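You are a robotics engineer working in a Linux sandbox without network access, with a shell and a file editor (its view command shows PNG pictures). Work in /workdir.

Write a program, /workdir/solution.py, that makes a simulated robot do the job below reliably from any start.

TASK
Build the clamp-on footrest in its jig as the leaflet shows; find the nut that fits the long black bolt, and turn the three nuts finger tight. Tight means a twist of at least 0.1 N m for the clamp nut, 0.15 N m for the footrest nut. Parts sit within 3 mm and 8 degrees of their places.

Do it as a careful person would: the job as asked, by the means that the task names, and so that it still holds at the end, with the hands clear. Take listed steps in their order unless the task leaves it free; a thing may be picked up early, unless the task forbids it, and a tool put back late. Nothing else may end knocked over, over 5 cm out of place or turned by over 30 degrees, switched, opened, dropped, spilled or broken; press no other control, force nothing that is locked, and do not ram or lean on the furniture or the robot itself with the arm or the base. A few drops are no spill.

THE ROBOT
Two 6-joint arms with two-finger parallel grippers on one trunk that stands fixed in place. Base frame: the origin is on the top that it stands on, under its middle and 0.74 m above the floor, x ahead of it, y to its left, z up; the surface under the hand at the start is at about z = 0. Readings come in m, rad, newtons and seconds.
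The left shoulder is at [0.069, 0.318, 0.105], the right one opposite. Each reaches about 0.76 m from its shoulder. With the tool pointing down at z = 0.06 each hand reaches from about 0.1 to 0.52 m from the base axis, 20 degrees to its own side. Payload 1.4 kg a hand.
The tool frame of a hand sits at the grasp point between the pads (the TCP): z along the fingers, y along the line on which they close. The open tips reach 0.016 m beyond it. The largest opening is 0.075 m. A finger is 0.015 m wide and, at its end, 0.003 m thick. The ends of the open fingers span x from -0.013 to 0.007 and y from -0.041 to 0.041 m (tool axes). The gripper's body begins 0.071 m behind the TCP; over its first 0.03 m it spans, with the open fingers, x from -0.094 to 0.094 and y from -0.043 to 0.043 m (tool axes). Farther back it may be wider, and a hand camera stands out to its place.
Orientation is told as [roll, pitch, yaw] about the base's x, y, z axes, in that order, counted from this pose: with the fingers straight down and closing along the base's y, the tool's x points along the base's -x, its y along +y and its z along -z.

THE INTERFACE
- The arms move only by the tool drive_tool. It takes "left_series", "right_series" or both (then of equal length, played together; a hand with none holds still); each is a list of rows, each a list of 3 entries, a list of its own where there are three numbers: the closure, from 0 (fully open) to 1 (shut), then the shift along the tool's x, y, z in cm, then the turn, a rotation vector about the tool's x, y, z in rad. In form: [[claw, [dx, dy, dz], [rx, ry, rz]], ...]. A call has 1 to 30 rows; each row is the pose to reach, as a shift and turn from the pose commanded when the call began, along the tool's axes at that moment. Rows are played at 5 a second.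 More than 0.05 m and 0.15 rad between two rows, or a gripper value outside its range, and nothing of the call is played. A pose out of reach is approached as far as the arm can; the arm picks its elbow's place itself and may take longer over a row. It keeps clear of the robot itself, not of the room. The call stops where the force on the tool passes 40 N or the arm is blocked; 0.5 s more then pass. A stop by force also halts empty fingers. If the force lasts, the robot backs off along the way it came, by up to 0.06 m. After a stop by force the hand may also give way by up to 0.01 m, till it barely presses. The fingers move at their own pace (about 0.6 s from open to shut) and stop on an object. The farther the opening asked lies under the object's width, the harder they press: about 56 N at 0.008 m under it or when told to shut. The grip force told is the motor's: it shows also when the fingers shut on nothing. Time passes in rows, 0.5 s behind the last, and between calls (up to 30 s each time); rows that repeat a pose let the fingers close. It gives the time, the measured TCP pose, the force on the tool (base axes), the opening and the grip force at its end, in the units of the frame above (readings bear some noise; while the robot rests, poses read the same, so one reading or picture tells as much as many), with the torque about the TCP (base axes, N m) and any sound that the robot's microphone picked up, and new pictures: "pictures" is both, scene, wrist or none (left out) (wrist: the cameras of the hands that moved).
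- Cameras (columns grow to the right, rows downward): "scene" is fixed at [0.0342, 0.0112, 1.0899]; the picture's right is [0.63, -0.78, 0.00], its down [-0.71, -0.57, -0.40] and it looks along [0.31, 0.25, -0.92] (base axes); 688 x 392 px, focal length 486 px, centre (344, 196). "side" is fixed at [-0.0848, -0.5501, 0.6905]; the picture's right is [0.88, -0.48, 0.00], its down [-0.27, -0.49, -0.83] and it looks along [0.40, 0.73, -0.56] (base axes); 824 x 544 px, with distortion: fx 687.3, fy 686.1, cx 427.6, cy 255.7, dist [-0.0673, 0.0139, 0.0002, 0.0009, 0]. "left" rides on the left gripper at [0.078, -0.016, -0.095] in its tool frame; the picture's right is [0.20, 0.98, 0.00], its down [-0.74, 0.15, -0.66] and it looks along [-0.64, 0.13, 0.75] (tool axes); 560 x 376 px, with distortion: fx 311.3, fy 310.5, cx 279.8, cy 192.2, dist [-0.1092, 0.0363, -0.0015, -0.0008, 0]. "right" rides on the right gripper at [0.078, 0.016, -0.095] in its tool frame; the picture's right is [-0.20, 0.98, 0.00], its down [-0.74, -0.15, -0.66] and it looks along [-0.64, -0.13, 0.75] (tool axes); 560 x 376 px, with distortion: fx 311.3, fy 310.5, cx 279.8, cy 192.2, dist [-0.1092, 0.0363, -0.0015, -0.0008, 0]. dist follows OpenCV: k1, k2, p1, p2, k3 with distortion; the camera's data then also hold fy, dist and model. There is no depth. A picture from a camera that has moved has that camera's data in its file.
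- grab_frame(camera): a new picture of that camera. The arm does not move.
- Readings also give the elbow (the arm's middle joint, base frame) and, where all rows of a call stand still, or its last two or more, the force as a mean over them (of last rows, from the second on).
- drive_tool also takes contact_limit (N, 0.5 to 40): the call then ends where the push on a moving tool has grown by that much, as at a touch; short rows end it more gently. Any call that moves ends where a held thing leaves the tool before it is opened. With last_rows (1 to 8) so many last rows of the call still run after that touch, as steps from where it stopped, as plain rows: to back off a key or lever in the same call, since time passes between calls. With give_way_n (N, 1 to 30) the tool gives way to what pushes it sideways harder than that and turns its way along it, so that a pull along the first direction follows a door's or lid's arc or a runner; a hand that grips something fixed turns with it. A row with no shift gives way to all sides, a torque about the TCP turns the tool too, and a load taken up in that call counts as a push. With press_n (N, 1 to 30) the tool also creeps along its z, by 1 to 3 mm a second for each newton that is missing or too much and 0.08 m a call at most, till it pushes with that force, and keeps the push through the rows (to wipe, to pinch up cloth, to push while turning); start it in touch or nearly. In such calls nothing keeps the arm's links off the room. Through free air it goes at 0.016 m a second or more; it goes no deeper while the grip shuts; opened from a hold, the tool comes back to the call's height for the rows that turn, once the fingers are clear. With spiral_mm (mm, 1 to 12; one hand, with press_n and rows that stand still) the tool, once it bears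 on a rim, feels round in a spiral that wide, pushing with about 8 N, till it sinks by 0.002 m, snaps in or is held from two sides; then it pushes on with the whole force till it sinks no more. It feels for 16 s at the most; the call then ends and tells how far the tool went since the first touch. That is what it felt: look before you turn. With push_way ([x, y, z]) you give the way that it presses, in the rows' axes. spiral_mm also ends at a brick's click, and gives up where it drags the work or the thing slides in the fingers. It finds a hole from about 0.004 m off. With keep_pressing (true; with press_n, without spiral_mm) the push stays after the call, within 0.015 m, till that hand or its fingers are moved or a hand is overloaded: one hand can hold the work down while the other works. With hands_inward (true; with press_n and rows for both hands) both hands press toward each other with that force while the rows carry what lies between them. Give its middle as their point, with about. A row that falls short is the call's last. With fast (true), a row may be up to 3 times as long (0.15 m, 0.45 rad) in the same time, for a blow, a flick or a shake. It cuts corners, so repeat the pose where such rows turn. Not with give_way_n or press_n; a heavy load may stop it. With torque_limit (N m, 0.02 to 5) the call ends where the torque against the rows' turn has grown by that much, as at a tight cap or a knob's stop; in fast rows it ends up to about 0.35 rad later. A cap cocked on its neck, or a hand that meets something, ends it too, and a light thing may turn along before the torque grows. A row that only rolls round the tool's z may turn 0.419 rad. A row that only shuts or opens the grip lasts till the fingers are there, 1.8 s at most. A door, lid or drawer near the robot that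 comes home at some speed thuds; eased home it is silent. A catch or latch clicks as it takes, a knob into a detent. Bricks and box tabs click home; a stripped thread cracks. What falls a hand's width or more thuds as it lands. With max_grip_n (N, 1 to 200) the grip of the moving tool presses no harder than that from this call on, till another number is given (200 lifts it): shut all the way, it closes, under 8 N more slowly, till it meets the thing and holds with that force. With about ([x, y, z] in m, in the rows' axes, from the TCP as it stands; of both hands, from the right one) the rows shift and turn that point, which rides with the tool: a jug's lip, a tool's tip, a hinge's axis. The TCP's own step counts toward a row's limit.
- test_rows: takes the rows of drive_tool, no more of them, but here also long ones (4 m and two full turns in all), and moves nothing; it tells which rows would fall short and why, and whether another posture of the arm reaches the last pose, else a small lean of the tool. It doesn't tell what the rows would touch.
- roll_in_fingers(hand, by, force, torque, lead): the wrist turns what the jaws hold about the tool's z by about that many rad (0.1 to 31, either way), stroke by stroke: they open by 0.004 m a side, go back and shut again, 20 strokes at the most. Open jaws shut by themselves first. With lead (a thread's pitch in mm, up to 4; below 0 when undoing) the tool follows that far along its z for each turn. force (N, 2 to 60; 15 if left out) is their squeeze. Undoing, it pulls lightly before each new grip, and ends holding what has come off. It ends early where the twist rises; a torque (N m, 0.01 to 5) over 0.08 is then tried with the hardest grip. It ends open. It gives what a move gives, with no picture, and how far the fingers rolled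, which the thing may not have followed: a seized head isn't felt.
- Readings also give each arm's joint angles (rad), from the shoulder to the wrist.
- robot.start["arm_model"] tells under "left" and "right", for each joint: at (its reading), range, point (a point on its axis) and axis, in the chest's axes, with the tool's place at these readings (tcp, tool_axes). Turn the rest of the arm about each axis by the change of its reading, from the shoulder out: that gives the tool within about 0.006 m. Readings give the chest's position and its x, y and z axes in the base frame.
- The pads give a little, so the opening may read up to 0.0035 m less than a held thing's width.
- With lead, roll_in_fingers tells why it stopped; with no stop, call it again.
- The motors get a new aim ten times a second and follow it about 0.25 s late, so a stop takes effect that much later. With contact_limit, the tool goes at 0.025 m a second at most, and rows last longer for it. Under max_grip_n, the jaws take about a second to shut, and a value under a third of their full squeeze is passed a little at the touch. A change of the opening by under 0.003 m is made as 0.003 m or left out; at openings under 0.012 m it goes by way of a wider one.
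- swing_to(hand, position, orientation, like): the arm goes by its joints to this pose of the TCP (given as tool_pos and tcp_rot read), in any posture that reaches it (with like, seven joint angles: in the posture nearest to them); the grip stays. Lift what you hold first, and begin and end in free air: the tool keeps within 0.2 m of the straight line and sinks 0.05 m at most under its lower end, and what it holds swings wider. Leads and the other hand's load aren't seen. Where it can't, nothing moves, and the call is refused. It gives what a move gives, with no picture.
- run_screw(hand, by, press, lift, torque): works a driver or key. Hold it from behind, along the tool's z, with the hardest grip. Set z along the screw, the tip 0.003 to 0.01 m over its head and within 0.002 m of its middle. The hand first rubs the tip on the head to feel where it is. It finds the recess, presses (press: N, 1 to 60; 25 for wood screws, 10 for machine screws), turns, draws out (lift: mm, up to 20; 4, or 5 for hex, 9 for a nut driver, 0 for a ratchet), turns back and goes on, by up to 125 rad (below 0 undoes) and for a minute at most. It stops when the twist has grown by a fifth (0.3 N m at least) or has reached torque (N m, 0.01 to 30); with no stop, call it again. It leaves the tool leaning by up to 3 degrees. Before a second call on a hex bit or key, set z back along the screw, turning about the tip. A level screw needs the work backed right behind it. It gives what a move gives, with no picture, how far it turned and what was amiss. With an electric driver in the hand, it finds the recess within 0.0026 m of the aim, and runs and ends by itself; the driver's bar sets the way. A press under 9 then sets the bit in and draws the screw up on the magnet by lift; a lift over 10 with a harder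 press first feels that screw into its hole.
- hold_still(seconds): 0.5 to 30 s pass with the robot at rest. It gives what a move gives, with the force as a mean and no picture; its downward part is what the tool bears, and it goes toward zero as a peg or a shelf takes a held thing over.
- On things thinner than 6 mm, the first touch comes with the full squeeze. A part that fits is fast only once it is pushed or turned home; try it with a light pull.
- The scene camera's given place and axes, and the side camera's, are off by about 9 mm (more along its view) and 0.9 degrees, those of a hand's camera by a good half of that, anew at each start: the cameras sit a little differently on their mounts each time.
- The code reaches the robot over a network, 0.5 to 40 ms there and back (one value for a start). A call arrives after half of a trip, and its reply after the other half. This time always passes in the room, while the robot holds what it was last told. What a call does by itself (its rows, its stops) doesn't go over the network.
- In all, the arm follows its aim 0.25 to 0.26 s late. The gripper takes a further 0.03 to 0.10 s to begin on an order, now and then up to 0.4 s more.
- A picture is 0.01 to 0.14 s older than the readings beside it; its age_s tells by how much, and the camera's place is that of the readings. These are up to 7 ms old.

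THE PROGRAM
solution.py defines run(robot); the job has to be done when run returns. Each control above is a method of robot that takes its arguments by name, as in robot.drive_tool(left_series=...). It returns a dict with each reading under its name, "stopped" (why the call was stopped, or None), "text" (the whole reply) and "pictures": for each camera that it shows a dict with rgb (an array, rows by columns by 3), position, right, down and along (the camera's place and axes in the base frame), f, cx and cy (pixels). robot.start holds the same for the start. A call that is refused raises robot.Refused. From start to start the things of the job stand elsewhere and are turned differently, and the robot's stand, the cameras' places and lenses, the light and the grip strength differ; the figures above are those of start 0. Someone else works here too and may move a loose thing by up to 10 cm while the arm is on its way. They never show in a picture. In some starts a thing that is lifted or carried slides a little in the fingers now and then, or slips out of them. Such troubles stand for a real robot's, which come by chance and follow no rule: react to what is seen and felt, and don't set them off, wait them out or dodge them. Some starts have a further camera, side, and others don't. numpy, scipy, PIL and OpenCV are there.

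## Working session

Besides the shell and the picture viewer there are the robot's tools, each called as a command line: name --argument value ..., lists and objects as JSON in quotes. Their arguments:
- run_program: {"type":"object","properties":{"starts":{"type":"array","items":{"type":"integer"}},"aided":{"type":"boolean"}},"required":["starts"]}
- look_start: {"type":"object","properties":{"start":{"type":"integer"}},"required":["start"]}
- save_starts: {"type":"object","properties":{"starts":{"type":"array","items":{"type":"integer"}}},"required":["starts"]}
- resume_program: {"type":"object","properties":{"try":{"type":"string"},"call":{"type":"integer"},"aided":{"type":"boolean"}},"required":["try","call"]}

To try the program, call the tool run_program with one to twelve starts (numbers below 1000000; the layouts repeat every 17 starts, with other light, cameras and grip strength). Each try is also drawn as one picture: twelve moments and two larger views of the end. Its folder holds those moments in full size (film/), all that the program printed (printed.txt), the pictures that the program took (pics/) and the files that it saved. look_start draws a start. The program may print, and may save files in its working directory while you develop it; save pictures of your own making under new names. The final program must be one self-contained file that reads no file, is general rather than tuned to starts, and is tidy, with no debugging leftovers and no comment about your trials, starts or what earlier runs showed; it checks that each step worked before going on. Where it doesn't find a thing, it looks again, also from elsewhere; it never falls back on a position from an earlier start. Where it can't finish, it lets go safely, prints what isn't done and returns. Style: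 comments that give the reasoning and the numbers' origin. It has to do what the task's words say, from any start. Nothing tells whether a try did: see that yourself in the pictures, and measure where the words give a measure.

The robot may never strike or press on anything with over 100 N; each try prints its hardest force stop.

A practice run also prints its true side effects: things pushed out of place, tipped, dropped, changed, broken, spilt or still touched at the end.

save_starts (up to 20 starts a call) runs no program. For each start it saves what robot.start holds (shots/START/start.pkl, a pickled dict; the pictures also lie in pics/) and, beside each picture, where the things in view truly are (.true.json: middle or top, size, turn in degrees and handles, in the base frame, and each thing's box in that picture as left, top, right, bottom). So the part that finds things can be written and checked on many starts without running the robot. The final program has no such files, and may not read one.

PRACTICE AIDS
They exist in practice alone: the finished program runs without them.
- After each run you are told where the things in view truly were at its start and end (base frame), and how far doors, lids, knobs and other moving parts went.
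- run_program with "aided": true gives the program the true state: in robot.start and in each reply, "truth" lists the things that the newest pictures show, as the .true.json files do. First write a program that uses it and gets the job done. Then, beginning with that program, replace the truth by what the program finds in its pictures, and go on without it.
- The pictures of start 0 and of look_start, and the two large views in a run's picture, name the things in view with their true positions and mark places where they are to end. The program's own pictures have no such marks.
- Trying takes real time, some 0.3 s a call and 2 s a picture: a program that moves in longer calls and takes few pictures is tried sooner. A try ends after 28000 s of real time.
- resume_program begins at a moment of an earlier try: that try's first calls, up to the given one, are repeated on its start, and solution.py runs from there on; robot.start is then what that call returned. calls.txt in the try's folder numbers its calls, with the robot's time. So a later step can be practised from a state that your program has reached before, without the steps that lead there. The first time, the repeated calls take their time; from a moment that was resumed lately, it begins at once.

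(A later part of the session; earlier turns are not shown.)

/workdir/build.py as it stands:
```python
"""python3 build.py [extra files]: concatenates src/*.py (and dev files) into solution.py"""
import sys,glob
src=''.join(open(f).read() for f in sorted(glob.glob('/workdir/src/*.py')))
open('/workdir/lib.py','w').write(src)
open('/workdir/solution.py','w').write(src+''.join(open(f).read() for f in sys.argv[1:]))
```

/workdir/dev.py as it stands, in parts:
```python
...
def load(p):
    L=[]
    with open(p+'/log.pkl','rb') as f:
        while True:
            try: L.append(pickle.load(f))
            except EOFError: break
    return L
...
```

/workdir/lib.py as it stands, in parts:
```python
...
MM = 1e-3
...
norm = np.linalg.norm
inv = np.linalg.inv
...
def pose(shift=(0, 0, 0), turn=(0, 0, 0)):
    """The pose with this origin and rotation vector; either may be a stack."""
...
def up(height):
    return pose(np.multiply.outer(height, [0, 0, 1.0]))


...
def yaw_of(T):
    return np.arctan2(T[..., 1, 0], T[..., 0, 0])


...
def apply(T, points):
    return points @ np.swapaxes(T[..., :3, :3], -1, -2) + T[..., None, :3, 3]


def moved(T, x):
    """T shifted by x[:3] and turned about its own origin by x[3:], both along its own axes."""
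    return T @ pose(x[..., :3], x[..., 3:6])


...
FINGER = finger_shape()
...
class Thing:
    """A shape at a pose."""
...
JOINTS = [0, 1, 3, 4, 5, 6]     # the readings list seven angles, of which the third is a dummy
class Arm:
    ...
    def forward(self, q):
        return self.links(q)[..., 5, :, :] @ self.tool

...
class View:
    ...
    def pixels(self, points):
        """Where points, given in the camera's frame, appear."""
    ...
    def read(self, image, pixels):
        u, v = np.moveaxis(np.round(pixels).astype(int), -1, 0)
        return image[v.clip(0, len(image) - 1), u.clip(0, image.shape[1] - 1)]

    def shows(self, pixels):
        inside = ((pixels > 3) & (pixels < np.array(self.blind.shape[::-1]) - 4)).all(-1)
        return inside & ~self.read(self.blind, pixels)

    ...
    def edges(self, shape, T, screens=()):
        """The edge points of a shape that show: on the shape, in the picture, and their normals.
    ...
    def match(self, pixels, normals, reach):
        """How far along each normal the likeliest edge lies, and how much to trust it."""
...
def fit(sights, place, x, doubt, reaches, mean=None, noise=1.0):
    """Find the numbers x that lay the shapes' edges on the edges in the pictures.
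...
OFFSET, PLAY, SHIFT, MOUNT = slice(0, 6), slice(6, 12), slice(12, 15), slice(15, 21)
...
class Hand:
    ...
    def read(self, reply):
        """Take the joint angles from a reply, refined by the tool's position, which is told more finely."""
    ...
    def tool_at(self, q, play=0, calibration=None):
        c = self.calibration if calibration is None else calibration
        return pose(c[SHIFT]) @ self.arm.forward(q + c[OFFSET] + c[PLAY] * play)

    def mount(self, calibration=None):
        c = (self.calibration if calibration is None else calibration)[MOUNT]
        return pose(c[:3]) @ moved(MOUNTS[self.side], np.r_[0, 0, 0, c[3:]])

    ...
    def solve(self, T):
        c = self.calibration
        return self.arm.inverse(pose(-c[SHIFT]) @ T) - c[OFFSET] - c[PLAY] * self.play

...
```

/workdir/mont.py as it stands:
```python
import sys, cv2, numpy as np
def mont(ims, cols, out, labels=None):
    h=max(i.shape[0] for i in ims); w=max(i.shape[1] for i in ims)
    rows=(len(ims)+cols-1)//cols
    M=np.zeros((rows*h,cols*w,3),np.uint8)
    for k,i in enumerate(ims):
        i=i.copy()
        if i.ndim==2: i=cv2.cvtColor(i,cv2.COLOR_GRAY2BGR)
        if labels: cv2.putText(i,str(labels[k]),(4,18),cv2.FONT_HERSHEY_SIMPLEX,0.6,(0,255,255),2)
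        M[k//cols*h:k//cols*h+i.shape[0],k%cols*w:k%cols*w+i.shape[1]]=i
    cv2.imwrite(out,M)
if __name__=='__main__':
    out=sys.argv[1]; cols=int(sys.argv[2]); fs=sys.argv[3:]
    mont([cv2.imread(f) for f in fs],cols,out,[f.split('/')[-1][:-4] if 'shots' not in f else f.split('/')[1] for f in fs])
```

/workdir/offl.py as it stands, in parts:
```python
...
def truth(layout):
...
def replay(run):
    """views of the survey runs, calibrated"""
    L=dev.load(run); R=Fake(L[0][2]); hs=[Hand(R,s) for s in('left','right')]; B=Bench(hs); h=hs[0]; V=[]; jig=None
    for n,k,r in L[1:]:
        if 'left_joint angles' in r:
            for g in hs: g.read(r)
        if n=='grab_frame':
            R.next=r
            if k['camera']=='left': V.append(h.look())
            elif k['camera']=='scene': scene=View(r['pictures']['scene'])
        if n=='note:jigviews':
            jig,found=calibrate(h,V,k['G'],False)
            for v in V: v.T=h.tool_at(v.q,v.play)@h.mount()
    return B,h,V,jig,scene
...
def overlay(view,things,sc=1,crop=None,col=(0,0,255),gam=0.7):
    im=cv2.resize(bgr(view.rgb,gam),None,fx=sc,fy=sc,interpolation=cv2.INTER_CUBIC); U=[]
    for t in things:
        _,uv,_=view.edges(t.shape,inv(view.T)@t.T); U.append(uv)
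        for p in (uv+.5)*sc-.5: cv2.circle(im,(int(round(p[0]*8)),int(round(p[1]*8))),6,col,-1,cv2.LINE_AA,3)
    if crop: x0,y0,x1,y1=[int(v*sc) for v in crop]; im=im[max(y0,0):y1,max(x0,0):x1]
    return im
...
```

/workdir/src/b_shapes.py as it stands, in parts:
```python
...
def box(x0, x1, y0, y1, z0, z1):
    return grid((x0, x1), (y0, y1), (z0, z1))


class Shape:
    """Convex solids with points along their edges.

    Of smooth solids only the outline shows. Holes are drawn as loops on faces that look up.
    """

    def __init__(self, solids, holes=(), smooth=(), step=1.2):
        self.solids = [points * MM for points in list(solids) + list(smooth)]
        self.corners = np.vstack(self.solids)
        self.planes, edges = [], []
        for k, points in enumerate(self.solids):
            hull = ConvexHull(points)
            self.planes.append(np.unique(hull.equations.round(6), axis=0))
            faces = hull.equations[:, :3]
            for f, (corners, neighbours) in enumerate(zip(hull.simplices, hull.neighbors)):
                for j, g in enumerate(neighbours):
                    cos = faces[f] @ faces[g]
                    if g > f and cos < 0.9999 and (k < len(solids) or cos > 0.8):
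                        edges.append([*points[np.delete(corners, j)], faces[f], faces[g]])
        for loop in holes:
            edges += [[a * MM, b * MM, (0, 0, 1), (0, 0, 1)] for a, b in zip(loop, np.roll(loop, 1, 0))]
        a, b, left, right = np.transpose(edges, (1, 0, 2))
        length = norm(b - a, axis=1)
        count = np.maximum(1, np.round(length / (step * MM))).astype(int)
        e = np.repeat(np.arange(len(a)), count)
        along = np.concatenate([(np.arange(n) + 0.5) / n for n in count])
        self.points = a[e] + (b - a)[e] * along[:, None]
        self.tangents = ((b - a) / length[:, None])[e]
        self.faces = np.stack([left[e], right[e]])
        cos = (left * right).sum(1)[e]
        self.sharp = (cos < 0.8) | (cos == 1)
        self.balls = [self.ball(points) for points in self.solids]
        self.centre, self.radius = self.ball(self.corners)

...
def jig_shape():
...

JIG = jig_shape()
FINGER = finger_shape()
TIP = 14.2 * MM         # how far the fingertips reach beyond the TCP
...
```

run_program --starts '[1,5,6,9,10,12,13,16]'

```text
start 1: the program ran to its end; ended at 119 s after 58 calls; force stops 0; side effects: none; picture: runs/007_start1/film.png
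truly, at the start (base frame, m): clamp u-bolt middle [0.233, 0.585, 0.033], turned -90.0 degrees; long black footrest bolt middle [0.11, 0.542, 0.053], turned -129.0 degrees; crash bar tube middle [0.45, 0.552, 0.014], turned -168.0 degrees; clamp saddle middle [0.327, 0.663, 0.007], turned -71.0 degrees; footrest bracket middle [0.233, 0.436, 0.013], turned -88.0 degrees; footrest rubber middle [0.407, 0.654, 0.036], turned 130.0 degrees; footrest washer middle [0.456, 0.351, 0.002], turned -81.0 degrees; clamp nut middle [0.355, 0.2, 0.006], turned 100.0 degrees; clamp nut middle [0.186, 0.241, 0.006], turned 103.0 degrees; footrest nut middle [0.151, 0.398, 0.007], turned -30.0 degrees; leaflet middle [0.607, -0.155, 0.133], turned -90.0 degrees; friction plate middle [0.408, -0.535, 0.012], turned -90.0 degrees; warning bulb middle [0.223, -0.066, 0.016], turned -90.0 degrees; large bezel middle [0.343, 0.015, 0.007], turned -90.0 degrees; speedometer middle [0.25, 0.01, 0.013], turned -90.0 degrees; oversize nut middle [0.313, 0.305, 0.008], turned -50.0 degrees
truly, at the end (base frame, m): clamp u-bolt middle [0.233, 0.585, 0.033], turned -90.0 degrees; long black footrest bolt middle [0.11, 0.542, 0.053], turned -129.0 degrees; crash bar tube middle [0.45, 0.552, 0.014], turned -168.0 degrees; clamp saddle middle [0.327, 0.663, 0.007], turned -71.0 degrees; footrest bracket middle [0.233, 0.436, 0.013], turned -88.0 degrees; footrest rubber middle [0.407, 0.654, 0.036], turned 130.0 degrees; footrest washer middle [0.456, 0.351, 0.002], turned -81.0 degrees; clamp nut middle [0.355, 0.2, 0.006], turned 100.0 degrees; clamp nut middle [0.186, 0.241, 0.006], turned 103.0 degrees; footrest nut middle [0.151, 0.398, 0.007], turned -30.0 degrees; friction plate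 middle [0.275, -0.535, 0.012], turned -90.0 degrees; leaflet middle [0.608, 0.438, 0.133], turned -86.0 degrees; friction plate middle [0.408, -0.535, 0.012], turned -90.0 degrees; oversize nut middle [0.313, 0.305, 0.008], turned -50.0 degrees; warning bulb middle [0.223, -0.066, 0.016], turned -90.0 degrees; pressure plate middle [0.426, -0.757, 0.01], turned -90.0 degrees
truly, parts that move: door lever turns from 0 (shut) to 40 (open) degrees: -0 at the start, -0 to -0 on the way, -0 at the end
[array([0.34, 0.44])]
jig [0.3414 0.4374] 0.002 found 0.58 [0, -3, -2, 18, -4, -11, -1, -1, -1, -1, -1, 0, -3, 5, -3, 3, 2, -7, -3, -1, -1]
10 16 lag [[1.0, 7.0, -6.0, -4.0, 4.0, 2.0], [4.0, 14.0, 13.0, 10.0, 12.0, 7.0]] cpu 3.275657281

start 5: the program ran to its end; ended at 122 s after 58 calls; force stops 0; side effects: none; picture: runs/007_start5/film.png
truly, at the start (base frame, m): clamp u-bolt middle [0.233, 0.385, 0.033], turned -90.0 degrees; long black footrest bolt middle [0.233, 0.474, 0.053], turned -55.0 degrees; crash bar tube middle [0.362, 0.328, 0.014], turned -80.0 degrees; clamp saddle middle [0.473, 0.432, 0.007], turned 122.0 degrees; footrest bracket middle [0.215, 0.139, 0.009], turned -78.0 degrees; footrest rubber middle [0.414, 0.473, 0.036], turned 4.0 degrees; footrest washer middle [0.392, 0.087, 0.01], turned -129.0 degrees; clamp nut middle [0.144, 0.385, 0.006], turned -47.0 degrees; clamp nut middle [0.055, 0.103, 0.006], turned 19.0 degrees; footrest nut middle [0.113, 0.23, 0.007], turned 171.0 degrees; large bezel middle [0.343, -0.185, 0.007], turned -90.0 degrees; warning bulb middle [0.223, -0.308, 0.016], turned -90.0 degrees; warning bulb middle [0.223, -0.266, 0.016], turned -90.0 degrees; warning bulb middle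 [0.223, -0.35, 0.016], turned -90.0 degrees; leaflet middle [0.607, -0.355, 0.133], turned -90.0 degrees; speedometer middle [0.25, -0.19, 0.013], turned -90.0 degrees
truly, at the end (base frame, m): clamp u-bolt middle [0.233, 0.385, 0.033], turned -90.0 degrees; long black footrest bolt middle [0.233, 0.474, 0.053], turned -55.0 degrees; crash bar tube middle [0.362, 0.328, 0.014], turned -80.0 degrees; clamp saddle middle [0.473, 0.432, 0.007], turned 122.0 degrees; footrest bracket middle [0.215, 0.139, 0.009], turned -78.0 degrees; footrest rubber middle [0.414, 0.473, 0.036], turned 4.0 degrees; footrest washer middle [0.392, 0.087, 0.01], turned -129.0 degrees; clamp nut middle [0.144, 0.385, 0.006], turned -47.0 degrees; clamp nut middle [0.055, 0.103, 0.006], turned 19.0 degrees; footrest nut middle [0.113, 0.23, 0.007], turned 171.0 degrees; warning bulb middle [0.223, -0.35, 0.016], turned -90.0 degrees; warning bulb middle [0.223, -0.308, 0.016], turned -90.0 degrees; warning bulb middle [0.223, -0.266, 0.016], turned -90.0 degrees; speedometer middle [0.25, -0.19, 0.013], turned -90.0 degrees; large bezel middle [0.343, -0.185, 0.007], turned -90.0 degrees; leaflet middle [0.607, -0.355, 0.133], turned -90.0 degrees
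[array([0.36, 0.26])]
jig [0.357  0.2462] -0.003 found 0.58 [-2, 3, -4, -13, -55, 57, -3, 1, -1, -2, -1, 0, 5, 25, 2, -1, 2, 5, 0, 5, 3]
10 16 lag [[3.0, 10.0, -3.0, 4.0, -2.0, 7.0], [5.0, 8.0, 15.0, 10.0, 13.0, 12.0]] cpu 3.650833723

start 6: the program ran to its end; ended at 132 s after 59 calls; force stops 0; side effects: none; picture: runs/007_start6/film.png
truly, at the start (base frame, m): clamp u-bolt middle [0.233, 0.285, 0.033], turned -90.0 degrees; long black footrest bolt middle [0.24, 0.382, 0.053], turned -120.0 degrees; crash bar tube middle [0.418, 0.356, 0.014], turned -76.0 degrees; clamp saddle middle [0.141, 0.199, 0.007], turned -100.0 degrees; footrest bracket middle [0.251, 0.161, 0.011], turned -86.0 degrees; footrest rubber middle [0.459, 0.082, 0.036], turned 153.0 degrees; footrest washer middle [0.375, 0.016, 0.002], turned -87.0 degrees; clamp nut middle [0.164, 0.34, 0.006], turned 40.0 degrees; clamp nut middle [0.247, 0.008, 0.006], turned 46.0 degrees; footrest nut middle [0.454, -0.05, 0.007], turned -17.0 degrees; large bezel middle [0.343, -0.285, 0.007], turned -90.0 degrees; small bezel middle [0.338, -0.203, 0.007], turned -90.0 degrees; speedometer middle [0.25, -0.29, 0.013], turned -90.0 degrees; fuel gauge middle [0.25, -0.211, 0.013], turned -90.0 degrees; leaflet middle [0.611, 0.172, 0.133], turned -91.0 degrees; leaflet middle [0.607, -0.455, 0.133], turned -90.0 degrees
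truly, at the end (base frame, m): clamp u-bolt middle [0.233, 0.285, 0.033], turned -90.0 degrees; long black footrest bolt middle [0.24, 0.382, 0.053], turned -120.0 degrees; crash bar tube middle [0.418, 0.356, 0.014], turned -76.0 degrees; clamp saddle middle [0.141, 0.199, 0.007], turned -100.0 degrees; footrest bracket middle [0.251, 0.161, 0.011], turned -86.0 degrees; footrest rubber middle [0.459, 0.082, 0.036], turned 153.0 degrees; footrest washer middle [0.375, 0.016, 0.002], turned -87.0 degrees; clamp nut middle [0.164, 0.34, 0.006], turned 40.0 degrees; clamp nut middle [0.247, 0.008, 0.006], turned 46.0 degrees; footrest nut middle [0.454, -0.05, 0.007], turned -17.0 degrees; warning bulb middle [0.223, -0.366, 0.016], turned -90.0 degrees; speedometer middle [0.25, -0.29, 0.013], turned -90.0 degrees; large bezel middle [0.343, -0.285, 0.007], turned -90.0 degrees; fuel gauge middle [0.25, -0.211, 0.013], turned -90.0 degrees; small bezel middle [0.338, -0.203, 0.007], turned -90.0 degrees; leaflet middle [0.607, -0.455, 0.133], turned -90.0 degrees
truly, parts that move: door lever turns from 0 (shut) to 40 (open) degrees: -0 at the start, -0 to -0 on the way, -0 at the end
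[array([0.345, 0.12 ]), array([0.06 , 0.495])]
jig [0.3426 0.1253] -0.001 found 0.59 [1, -7, 0, 46, 34, 48, -3, 1, -1, -1, -1, 0, 4, -9, -5, -2, 4, 0, 0, -1, -2]
10 16 lag [[9.0, 10.0, -3.0, 1.0, -3.0, 5.0], [4.0, 14.0, 14.0, 11.0, 17.0, 10.0]] cpu 3.54462934

start 9: the program ran to its end; ended at 116 s after 57 calls; force stops 0; side effects: none; picture: runs/007_start9/film.png
truly, at the start (base frame, m): clamp u-bolt middle [0.233, 0.285, 0.033], turned -90.0 degrees; long black footrest bolt middle [0.148, 0.335, 0.053], turned -119.0 degrees; crash bar tube middle [0.447, 0.186, 0.014], turned 9.0 degrees; clamp saddle middle [0.358, 0.345, 0.007], turned 158.0 degrees; footrest bracket middle [0.211, 0.049, 0.009], turned -94.0 degrees; footrest rubber middle [0.265, 0.391, 0.036], turned 131.0 degrees; footrest washer middle [0.382, -0.003, 0.008], turned -90.0 degrees; clamp nut middle [0.451, 0.097, 0.006], turned -62.0 degrees; clamp nut middle [0.349, -0.116, 0.006], turned 9.0 degrees; footrest nut middle [0.453, -0.125, 0.007], turned -40.0 degrees; large bezel middle [0.343, -0.285, 0.007], turned -90.0 degrees; small bezel middle [0.338, -0.203, 0.007], turned -90.0 degrees; speedometer middle [0.25, -0.29, 0.013], turned -90.0 degrees; fuel gauge middle [0.25, -0.211, 0.013], turned -90.0 degrees; leaflet middle [0.607, -0.455, 0.133], turned -90.0 degrees; leaflet middle [0.605, 0.128, 0.133], turned -93.0 degrees
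truly, at the end (base frame, m): clamp u-bolt middle [0.233, 0.285, 0.033], turned -90.0 degrees; long black footrest bolt middle [0.148, 0.335, 0.053], turned -119.0 degrees; crash bar tube middle [0.447, 0.186, 0.014], turned 9.0 degrees; clamp saddle middle [0.358, 0.345, 0.007], turned 158.0 degrees; footrest bracket middle [0.211, 0.049, 0.009], turned -94.0 degrees; footrest rubber middle [0.265, 0.391, 0.036], turned 131.0 degrees; footrest washer middle [0.382, -0.003, 0.008], turned -90.0 degrees; clamp nut middle [0.451, 0.097, 0.006], turned -62.0 degrees; clamp nut middle [0.349, -0.116, 0.006], turned 9.0 degrees; footrest nut middle [0.453, -0.125, 0.007], turned -40.0 degrees; warning bulb middle [0.223, -0.408, 0.016], turned -90.0 degrees; warning bulb middle [0.223, -0.366, 0.016], turned -90.0 degrees; speedometer middle [0.25, -0.29, 0.013], turned -90.0 degrees; large bezel middle [0.343, -0.285, 0.007], turned -90.0 degrees; fuel gauge middle [0.25, -0.211, 0.013], turned -90.0 degrees; small bezel middle [0.338, -0.203, 0.007], turned -90.0 degrees
[array([0.355, 0.13 ])]
jig [0.3616 0.1296] -0.001 found 0.65 [0, 0, -8, -98, -11, 16, -2, -1, 1, 0, 1, 0, -12, 1, 0, -6, 0, 4, -3, 2, 2]
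a view is left out: the left arm stopped: out of reach
10 15 lag [[-0.0, 6.0, -5.0, -2.0, -4.0, 0.0], [6.0, 13.0, 12.0, 10.0, 14.0, 10.0]] cpu 3.21578701

start 10: the program ran to its end; ended at 128 s after 60 calls; force stops 0; side effects: none; picture: runs/007_start10/film.png
truly, at the start (base frame, m): clamp u-bolt middle [0.183, 0.235, 0.033], turned -90.0 degrees; long black footrest bolt middle [0.268, 0.298, 0.053], turned -87.0 degrees; crash bar tube middle [0.073, 0.109, 0.014], turned -127.0 degrees; clamp saddle middle [0.354, 0.31, 0.007], turned 133.0 degrees; footrest bracket middle [0.178, 0.052, 0.012], turned -108.0 degrees; footrest rubber middle [0.33, 0.172, 0.036], turned 145.0 degrees; footrest washer middle [0.336, -0.104, 0.002], turned -88.0 degrees; clamp nut middle [0.27, 0.199, 0.006], turned 162.0 degrees; clamp nut middle [0.156, -0.092, 0.006], turned -141.0 degrees; footrest nut middle [0.457, -0.151, 0.007], turned -95.0 degrees; large bezel middle [0.293, -0.335, 0.007], turned -90.0 degrees; small bezel middle [0.288, -0.253, 0.007], turned -90.0 degrees; leaflet middle [0.515, 0.147, 0.133], turned -91.0 degrees; fuel gauge middle [0.2, -0.261, 0.013], turned -90.0 degrees; speedometer middle [0.2, -0.34, 0.013], turned -90.0 degrees; undersize nut middle [0.263, -0.105, 0.007], turned -70.0 degrees
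truly, at the end (base frame, m): clamp u-bolt middle [0.183, 0.235, 0.033], turned -90.0 degrees; long black footrest bolt middle [0.268, 0.298, 0.053], turned -87.0 degrees; crash bar tube middle [0.073, 0.109, 0.014], turned -127.0 degrees; clamp saddle middle [0.354, 0.31, 0.007], turned 133.0 degrees; footrest bracket middle [0.178, 0.052, 0.012], turned -108.0 degrees; footrest rubber middle [0.33, 0.172, 0.036], turned 145.0 degrees; footrest washer middle [0.336, -0.104, 0.002], turned -88.0 degrees; clamp nut middle [0.27, 0.199, 0.006], turned 162.0 degrees; clamp nut middle [0.156, -0.092, 0.006], turned -141.0 degrees; footrest nut middle [0.457, -0.151, 0.007], turned -95.0 degrees; fuel gauge middle [0.2, -0.261, 0.013], turned -90.0 degrees; undersize nut middle [0.263, -0.105, 0.007], turned -70.0 degrees; warning bulb middle [0.173, -0.416, 0.016], turned -90.0 degrees; large bezel middle [0.293, -0.335, 0.007], turned -90.0 degrees; warning bulb middle [0.173, -0.458, 0.016], turned -90.0 degrees; speedometer middle [0.2, -0.34, 0.013], turned -90.0 degrees
[array([0.295, 0.08 ])]
jig [0.296  0.0829] 0.0 found 0.58 [0, 0, 0, 1, 34, -79, -1, -1, -1, -2, 1, 0, -2, -5, -2, 1, -1, -1, -2, 3, 3]
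10 16 lag [[3.0, -4.0, 3.0, -4.0, -1.0, 1.0], [4.0, 16.0, 10.0, 11.0, 14.0, 8.0]] cpu 3.479163562

start 12: the program ran to its end; ended at 125 s after 59 calls; force stops 0; side effects: none; picture: runs/007_start12/film.png
truly, at the start (base frame, m): clamp u-bolt middle [0.233, 0.285, 0.033], turned -90.0 degrees; long black footrest bolt middle [0.277, 0.351, 0.053], turned -89.0 degrees; crash bar tube middle [0.231, 0.226, 0.014], turned 94.0 degrees; clamp saddle middle [0.081, 0.172, 0.007], turned -135.0 degrees; footrest bracket middle [0.204, 0.071, 0.01], turned -79.0 degrees; footrest rubber middle [0.347, 0.347, 0.036], turned 85.0 degrees; footrest washer middle [0.398, -0.054, 0.002], turned -90.0 degrees; clamp nut middle [0.321, -0.133, 0.006], turned -18.0 degrees; clamp nut middle [0.406, -0.13, 0.006], turned 10.0 degrees; footrest nut middle [0.447, -0.05, 0.007], turned 163.0 degrees; large bezel middle [0.343, -0.285, 0.007], turned -90.0 degrees; small bezel middle [0.338, -0.203, 0.007], turned -90.0 degrees; speedometer middle [0.25, -0.29, 0.013], turned -90.0 degrees; fuel gauge middle [0.25, -0.211, 0.013], turned -90.0 degrees; leaflet middle [0.607, -0.455, 0.133], turned -90.0 degrees; undersize nut middle [0.313, -0.055, 0.007], turned -70.0 degrees
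truly, at the end (base frame, m): clamp u-bolt middle [0.233, 0.285, 0.033], turned -90.0 degrees; long black footrest bolt middle [0.277, 0.351, 0.053], turned -89.0 degrees; crash bar tube middle [0.231, 0.226, 0.014], turned 94.0 degrees; clamp saddle middle [0.081, 0.172, 0.007], turned -135.0 degrees; footrest bracket middle [0.204, 0.071, 0.01], turned -79.0 degrees; footrest rubber middle [0.347, 0.347, 0.036], turned 85.0 degrees; footrest washer middle [0.398, -0.054, 0.002], turned -90.0 degrees; clamp nut middle [0.321, -0.133, 0.006], turned -18.0 degrees; clamp nut middle [0.406, -0.13, 0.006], turned 10.0 degrees; footrest nut middle [0.447, -0.05, 0.007], turned 163.0 degrees; warning bulb middle [0.223, -0.408, 0.016], turned -90.0 degrees; warning bulb middle [0.223, -0.45, 0.016], turned -90.0 degrees; warning bulb middle [0.223, -0.366, 0.016], turned -90.0 degrees; undersize nut middle [0.313, -0.055, 0.007], turned -70.0 degrees; oversize nut middle [0.313, 0.005, 0.008], turned -50.0 degrees; speedometer middle [0.25, -0.29, 0.013], turned -90.0 degrees
[array([0.335, 0.13 ]), array([ 0.535, -0.05 ])]
jig [0.3451 0.1275] -0.032 found 0.5 [0, -2, -3, -66, -72, -157, -3, 0, 0, -1, 0, -1, -18, 4, 0, 5, -2, -4, 0, 1, 2]
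10 16 lag [[-5.0, -1.0, -3.0, -0.0, 1.0, -7.0], [7.0, 18.0, 13.0, 8.0, 16.0, 8.0]] cpu 3.186647401

start 13: the program ran to its end; ended at 130 s after 59 calls; force stops 0; side effects: none; picture: runs/007_start13/film.png
truly, at the start (base frame, m): clamp u-bolt middle [0.233, 0.585, 0.033], turned -90.0 degrees; long black footrest bolt middle [0.102, 0.567, 0.053], turned -113.0 degrees; crash bar tube middle [0.147, 0.463, 0.014], turned 15.0 degrees; clamp saddle middle [0.301, 0.663, 0.007], turned 79.0 degrees; footrest bracket middle [0.235, 0.422, 0.013], turned -89.0 degrees; footrest rubber middle [0.436, 0.554, 0.036], turned 122.0 degrees; footrest washer middle [0.438, 0.33, 0.002], turned -117.0 degrees; clamp nut middle [0.418, 0.174, 0.006], turned 45.0 degrees; clamp nut middle [0.447, 0.246, 0.006], turned 163.0 degrees; footrest nut middle [0.116, 0.375, 0.007], turned -175.0 degrees; leaflet middle [0.607, -0.155, 0.133], turned -90.0 degrees; friction plate middle [0.408, -0.535, 0.012], turned -90.0 degrees; warning bulb middle [0.223, -0.108, 0.016], turned -90.0 degrees; warning bulb middle [0.223, -0.066, 0.016], turned -90.0 degrees; large bezel middle [0.343, 0.015, 0.007], turned -90.0 degrees; speedometer middle [0.25, 0.01, 0.013], turned -90.0 degrees
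truly, at the end (base frame, m): clamp u-bolt middle [0.233, 0.585, 0.033], turned -90.0 degrees; long black footrest bolt middle [0.102, 0.567, 0.053], turned -113.0 degrees; crash bar tube middle [0.147, 0.463, 0.014], turned 15.0 degrees; clamp saddle middle [0.301, 0.663, 0.007], turned 79.0 degrees; footrest bracket middle [0.235, 0.422, 0.013], turned -89.0 degrees; footrest rubber middle [0.436, 0.554, 0.036], turned 122.0 degrees; footrest washer middle [0.438, 0.33, 0.002], turned -117.0 degrees; clamp nut middle [0.418, 0.174, 0.006], turned 45.0 degrees; clamp nut middle [0.447, 0.246, 0.006], turned 163.0 degrees; footrest nut middle [0.116, 0.375, 0.007], turned -175.0 degrees; friction plate middle [0.275, -0.535, 0.012], turned -90.0 degrees; friction plate middle [0.408, -0.535, 0.012], turned -90.0 degrees; warning bulb middle [0.223, -0.108, 0.016], turned -90.0 degrees; oversize nut middle [0.313, 0.305, 0.008], turned -50.0 degrees; warning bulb middle [0.223, -0.066, 0.016], turned -90.0 degrees; leaflet middle [0.617, 0.43, 0.133], turned -89.0 degrees
[array([0.35 , 0.435]), array([0.16 , 0.735])]
jig [0.3478 0.4353] 0.013 found 0.64 [0, -2, -2, 16, 23, 15, -1, 0, -1, -2, 0, 0, 4, 0, -3, -4, 4, 2, -2, 0, -1]
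10 16 lag [[-2.0, 7.0, -3.0, -1.0, -5.0, -1.0], [6.0, 12.0, 14.0, 10.0, 14.0, 9.0]] cpu 3.2455264990000003

start 16: the program ran to its end; ended at 123 s after 58 calls; force stops 0; side effects: none; picture: runs/007_start16/film.png
truly, at the start (base frame, m): clamp u-bolt middle [0.183, 0.235, 0.033], turned -90.0 degrees; long black footrest bolt middle [0.228, 0.285, 0.053], turned -103.0 degrees; crash bar tube middle [0.014, 0.14, 0.014], turned -125.0 degrees; clamp saddle middle [0.238, 0.226, 0.007], turned 81.0 degrees; footrest bracket middle [0.171, 0.081, 0.013], turned -98.0 degrees; footrest rubber middle [0.379, 0.28, 0.036], turned -165.0 degrees; footrest washer middle [0.344, -0.057, 0.012], turned -94.0 degrees; clamp nut middle [0.203, -0.048, 0.006], turned -63.0 degrees; clamp nut middle [0.398, 0.089, 0.006], turned -125.0 degrees; footrest nut middle [0.396, -0.074, 0.007], turned 104.0 degrees; large bezel middle [0.293, -0.335, 0.007], turned -90.0 degrees; small bezel middle [0.288, -0.253, 0.007], turned -90.0 degrees; leaflet middle [0.547, 0.14, 0.133], turned -85.0 degrees; speedometer middle [0.2, -0.34, 0.013], turned -90.0 degrees; undersize nut middle [0.263, -0.105, 0.007], turned -70.0 degrees; leaflet middle [0.557, -0.505, 0.133], turned -90.0 degrees
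truly, at the end (base frame, m): clamp u-bolt middle [0.183, 0.235, 0.033], turned -90.0 degrees; long black footrest bolt middle [0.228, 0.285, 0.053], turned -103.0 degrees; crash bar tube middle [0.014, 0.14, 0.014], turned -125.0 degrees; clamp saddle middle [0.238, 0.226, 0.007], turned 81.0 degrees; footrest bracket middle [0.171, 0.081, 0.013], turned -98.0 degrees; footrest rubber middle [0.379, 0.28, 0.036], turned -165.0 degrees; footrest washer middle [0.344, -0.057, 0.012], turned -94.0 degrees; clamp nut middle [0.203, -0.048, 0.006], turned -63.0 degrees; clamp nut middle [0.398, 0.089, 0.006], turned -125.0 degrees; footrest nut middle [0.396, -0.074, 0.007], turned 104.0 degrees; large bezel middle [0.293, -0.335, 0.007], turned -90.0 degrees; warning bulb middle [0.173, -0.416, 0.016], turned -90.0 degrees; fuel gauge middle [0.2, -0.261, 0.013], turned -90.0 degrees; warning bulb middle [0.173, -0.458, 0.016], turned -90.0 degrees; speedometer middle [0.2, -0.34, 0.013], turned -90.0 degrees; warning bulb middle [0.173, -0.5, 0.016], turned -90.0 degrees
[array([0.295, 0.09 ])]
jig [0.3015 0.0861] 0.013 found 0.57 [0, 2, -14, -50, -1, 29, -3, 0, -1, -2, -1, 0, -11, 7, -3, 6, 2, -6, -3, 5, 3]
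10 16 lag [[0.0, -8.0, -2.0, -0.0, -3.0, 1.0], [8.0, 14.0, 14.0, 12.0, 16.0, 7.0]] cpu 3.5220580120000005
```

```bash
cd /workdir; cat > t.py <<'E'
from offl import *
np.set_printoptions(precision=0,suppress=True,linewidth=200)
ims=[]
for run in sorted(glob.glob('runs/00[67]_start*')):
    s=int(run.split('start')[1]); B,h,V,jig,scene=replay(run); T,J=truth(s)
    c=h.calibration.copy(); y=yaw_of(jig)
    # move the gauge so that the jig lies at its true pose
    G=pose(J)@inv(jig); b=np.r_[h.arm.base,0]; c[0]+=y; c[SHIFT]=apply(G,(b+c[SHIFT])[None])[0]-b
    out=[]
    for q in (np.array(h.robot.start['left_joint angles'])[JOINTS],np.array([0.0096,0.44,1.3,1.41,1.56,0.012])):
        out.append((h.tool_at(q,0,c)[:3,3]-h.arm.forward(q)[:3,3])*1000)
    print(s,'off',c[:6]*1000,'shift',c[SHIFT]*1000,'tcp err at start',out[0],'at home',out[1])
    v=V[-1]; v.blind[:]=False; F=[Thing('f',v.T@inv(h.mount())@np.diag([1,sg,1,1])@pose((0,.0375,0)),FINGER) for sg in(1,-1)]
    ims.append(np.hstack([overlay(v,F,2.0,c_) for c_ in((150,135,230,215),(330,160,410,240))]))
    for n,k,r in dev.load(run):
        for key in r:
            if 'out of reach' in key: print(key,r[key],r['left_joint angles'])
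mont(ims,4,'v/a.png')
E
python3 t.py
```

```text
0 off [ -7.   1.  -4.   4. -30.  27.] shift [-0.  3. -1.] tcp err at start [ 2.  0. -1.] at home [-0. -1. -0.]
15 off [ -6.   2. -11. -22.  -0.  36.] shift [-8.  2. -3.] tcp err at start [-1.  2. -2.] at home [-0.  2. -2.]
1 off [  1.  -3.  -2.  18.  -4. -11.] shift [ 4.  1. -3.] tcp err at start [ 3. -3. -1.] at home [-0.  0. -1.]
10 off [  0.   0.   0.   1.  34. -79.] shift [ 0. -5. -2.] tcp err at start [ 0.  4. -2.] at home [ 0.  4. -2.]
12 off [ -31.   -2.   -3.  -66.  -72. -157.] shift [-21.   0.   0.] tcp err at start [-4.  6. -1.] at home [-4.  6. -1.]
13 off [13. -2. -2. 16. 23. 15.] shift [ 2.  1. -3.] tcp err at start [ 3. -3. -0.] at home [-1. -0. -1.]
16 off [ 13.   2. -14. -50.  -1.  29.] shift [-12.   7.  -3.] tcp err at start [ 3.  1. -2.] at home [ 3.  1. -2.]
5 off [ -5.   3.  -4. -13. -55.  57.] shift [-4. 10.  2.] tcp err at start [ 5.  8. -0.] at home [0. 1. 2.]
6 off [-1. -7. -0. 46. 34. 48.] shift [ 9. -2. -5.] tcp err at start [-2.  2. -1.] at home [-2.  2. -1.]
9 off [ -1.  -0.  -8. -98. -11.  16.] shift [-25.   4.  -0.] tcp err at start [ 0.  1. -1.] at home [ 0.  1. -1.]
left hand out of reach, approached as far as the arm can row 8 (row 8: the arm would meet the robot's body; short by 0.004 m and 0.017 rad) [0.595, -0.724, 0.0, 2.361, 1.435, 1.04, 1.623]
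```

View /workdir/v/a.png

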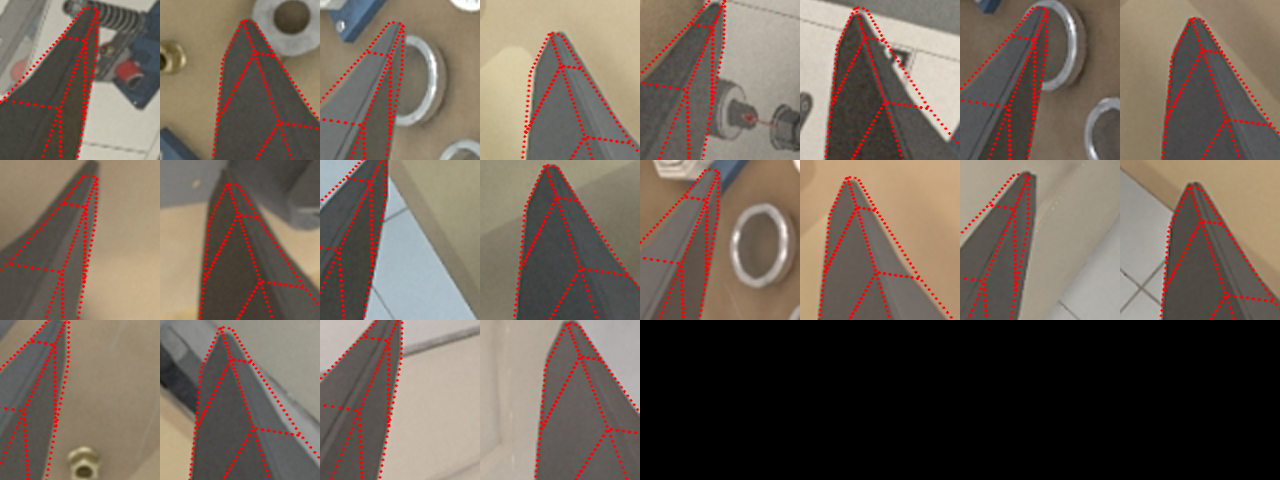

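```bash
cd /workdir; python3 - <<'E'
s=open('src/b_shapes.py').read()
s=s.replace('''    Of smooth solids only the outline shows. Holes are drawn as loops on faces that look up.
    """

    def __init__(self, solids, holes=(), smooth=(), step=1.2):''','''    Of smooth solids only the outline shows. Holes are drawn as loops on faces that look up, and
    lines show from the +x side.
    """

    def __init__(self, solids, holes=(), smooth=(), lines=(), step=1.2):''')
s=s.replace('''        a, b, left, right = np.transpose''','''        for line in lines:
            edges += [[a * MM, b * MM, (1, 0, 0), (1, 0, 0)] for a, b in zip(line, line[1:])]
        a, b, left, right = np.transpose''')
s=s.replace('''JIG = jig_shape()
''','''def open_fingers_outline():
    """The fingers' outline as their camera sees it: the outer front edge, the tip, the inner back edge."""
    line = np.array(FINGER_LINE) + (0, 37.5, 0)
    return Shape([box(-94, -84, -10, 10, -90, -71)], lines=[line, line * (1, -1, 1)], step=2)


FINGER_LINE = [(6.3, 22.4, -48.5), (6.3, 15.8, -33), (6.3, 9.5, -17), (6.3, 7, -8), (6.3, 4.7, 3), (6.3, 2.7, 14.2), (-6, 2.7, 14.2),
               (-6, 0, 13.3), (-8.3, 0, 9.5), (-18.4, 0, -0.4), (-28.5, 0.6, -12.4), (-40.3, 1.5, -25.6), (-51, 2.3, -37)]
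JIG = jig_shape()
''')
open('src/b_shapes.py','w').write(s)
E
python3 build.py; cat > t.py <<'E'
from offl import *
import copy
D=[]
for run in sorted(glob.glob('runs/00[67]_start*')):
    B,h,V,jig,scene=replay(run); W=[]
    for v in V[::3]:
        v.blind=np.zeros_like(v.blind); v.blind[345:]=True; W.append(v)
    D.append((h.mount(),W,h.calibration[MOUNT]))
# joint fit: mounts (prior from the jig) and the outline's points
P=np.array(FINGER_LINE,float); n=len(P); X=np.zeros((len(D),6))
def mk(P):
    line=P+(0,37.5,0); return Shape([box(-94,-84,-10,10,-90,-71)],lines=[line,line*(1,-1,1)],step=2)
for it in range(6):
    sh=mk(P); R=[]
    for i,(M,W,c) in enumerate(D):
        X[i],f=fit([(v,sh,()) for v in W],lambda x:np.array([inv(moved(M,x))]*len(W)),X[i],np.array([.001]*3+[.003]*3),(6,4,3,2) if it==0 else (3,2),np.zeros(6),noise=3)
        T=inv(moved(M,X[i]))
        for v in W:
            pts,uv,nn=v.edges(sh,T); d,w=v.match(uv,nn,3); at=apply(T,pts)
            pull=np.stack([((v.pixels(at+1e-6*e)-uv)*nn).sum(1) for e in np.eye(3)],1)/1e-6@T[:3,:3]*MM
            sg=np.sign(pts[:,1]); p=pts/MM; p[:,1]=abs(p[:,1])-37.5; pull[:,1]*=sg
            J=np.zeros((len(p),n,3)); seg=P[1:]-P[:-1]; t=np.clip(((p[:,None]-P[:-1])*seg).sum(2)/(seg**2).sum(1),0,1); k=norm(P[:-1]+t[...,None]*seg-p[:,None],axis=2).argmin(1); r=np.arange(len(p)); t=t[r,k]
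            J[r,k]=pull*(1-t)[:,None]; J[r,k+1]=pull*t[:,None]; R.append((J.reshape(len(p),-1),d,w,k*2+(sg>0)))
        if it==5: print(X[i]*1000,round(f,2),c*1000)
    J,d,w,k=map(np.concatenate,zip(*R)); ww=w/(1+(d/.7)**2)
    P=P+np.linalg.solve(J.T@(J*ww[:,None])+np.eye(3*n)*30,J.T@(ww*d)).reshape(n,3)
print(P.round(1).tolist()); print([(int(j),round(float(np.median(d[k==j])),1),round(float(np.median(abs(d[k==j]))),1)) for j in np.unique(k)]); print(X.mean(0)*1000,X.std(0)*1000)
mont([overlay(D[i][1][j],[Thing('f',D[i][1][j].T@inv(moved(D[i][0],X[i])),mk(P))],1.6,(30,120,500,376)) for i,j in((1,5),(7,6))],2,'v/a.png')
E
python3 t.py
```

```text
[-0.11  0.35 -0.45  0.03 -0.19 -1.59] 0.86 [ 0.51 -1.96  0.28 -3.22 -3.03 -2.25]
[-0.8   0.1   0.6   0.05  0.36  3.28] 0.88 [ 2.11 -0.12  1.63  5.23  2.64  2.14]
[ 0.57 -1.32 -0.32  0.15 -0.43 -2.11] 0.86 [ 3.06  1.87 -6.87 -3.28 -1.04 -1.45]
[ 0.06  0.19 -0.97 -0.59 -0.24 -1.94] 0.87 [ 0.82 -0.52 -0.61 -1.61  3.12  3.08]
[ 0.14  3.69 -1.31 -0.09 -0.16 -1.49] 0.8 [ 4.7  -1.72 -4.21 -0.33  1.25  1.89]
[-0.31 -0.09 -0.38 -0.14 -0.2   0.65] 0.87 [-3.92  3.79  1.89 -1.76  0.36 -0.56]
[ 0.27 -0.79 -0.95 -0.08 -0.65 -3.43] 0.87 [ 5.51  2.11 -6.24 -2.61  4.54  3.13]
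[-0.95  0.79 -2.37 -1.69  0.85  4.06] 0.87 [-0.97  1.74  5.2  -0.41  4.67  3.47]
[ 0.55 -1.29  1.5   1.07 -0.8  -3.11] 0.86 [-1.95  3.92 -0.35 -0.24 -1.31 -2.23]
[ 0.08  0.47 -0.2  -0.82  0.55  2.42] 0.88 [-6.13 -0.21  3.72 -3.03  2.47  2.35]
[[6.4, 22.4, -48.5], [6.5, 15.9, -33.0], [6.6, 8.5, -15.8], [6.2, 7.0, -9.7], [6.6, 4.5, 2.9], [6.2, 3.0, 12.8], [-6.0, 2.7, 14.2], [-5.9, -0.1, 13.2], [-8.6, -0.2, 9.8], [-18.0, -0.1, -0.3], [-28.7, 0.7, -12.2], [-40.6, 1.5, -25.3], [-51.1, 2.2, -37.0]]
[(0, 0.0, 0.1), (1, -0.0, 0.2), (2, -0.0, 0.1), (3, 0.0, 0.1), (4, 0.2, 0.2), (5, -0.1, 0.1), (6, -0.0, 0.1), (7, 0.1, 0.1), (8, 0.0, 0.1), (9, 0.0, 0.1), (10, 0.1, 1.0), (11, -0.3, 1.2), (12, -0.2, 1.0), (13, -0.4, 0.9), (14, -0.0, 0.1), (15, -0.0, 0.1), (16, -0.0, 0.1), (17, 0.0, 0.1), (18, 0.0, 0.1), (19, 0.0, 0.1), (20, -0.0, 0.1), (21, 0.0, 0.1), (22, -0.0, 0.1), (23, 0.0, 0.1)]
[-0.05  0.21 -0.48 -0.21 -0.09 -0.33] [0.49 1.35 0.99 0.68 0.5  2.59]
```

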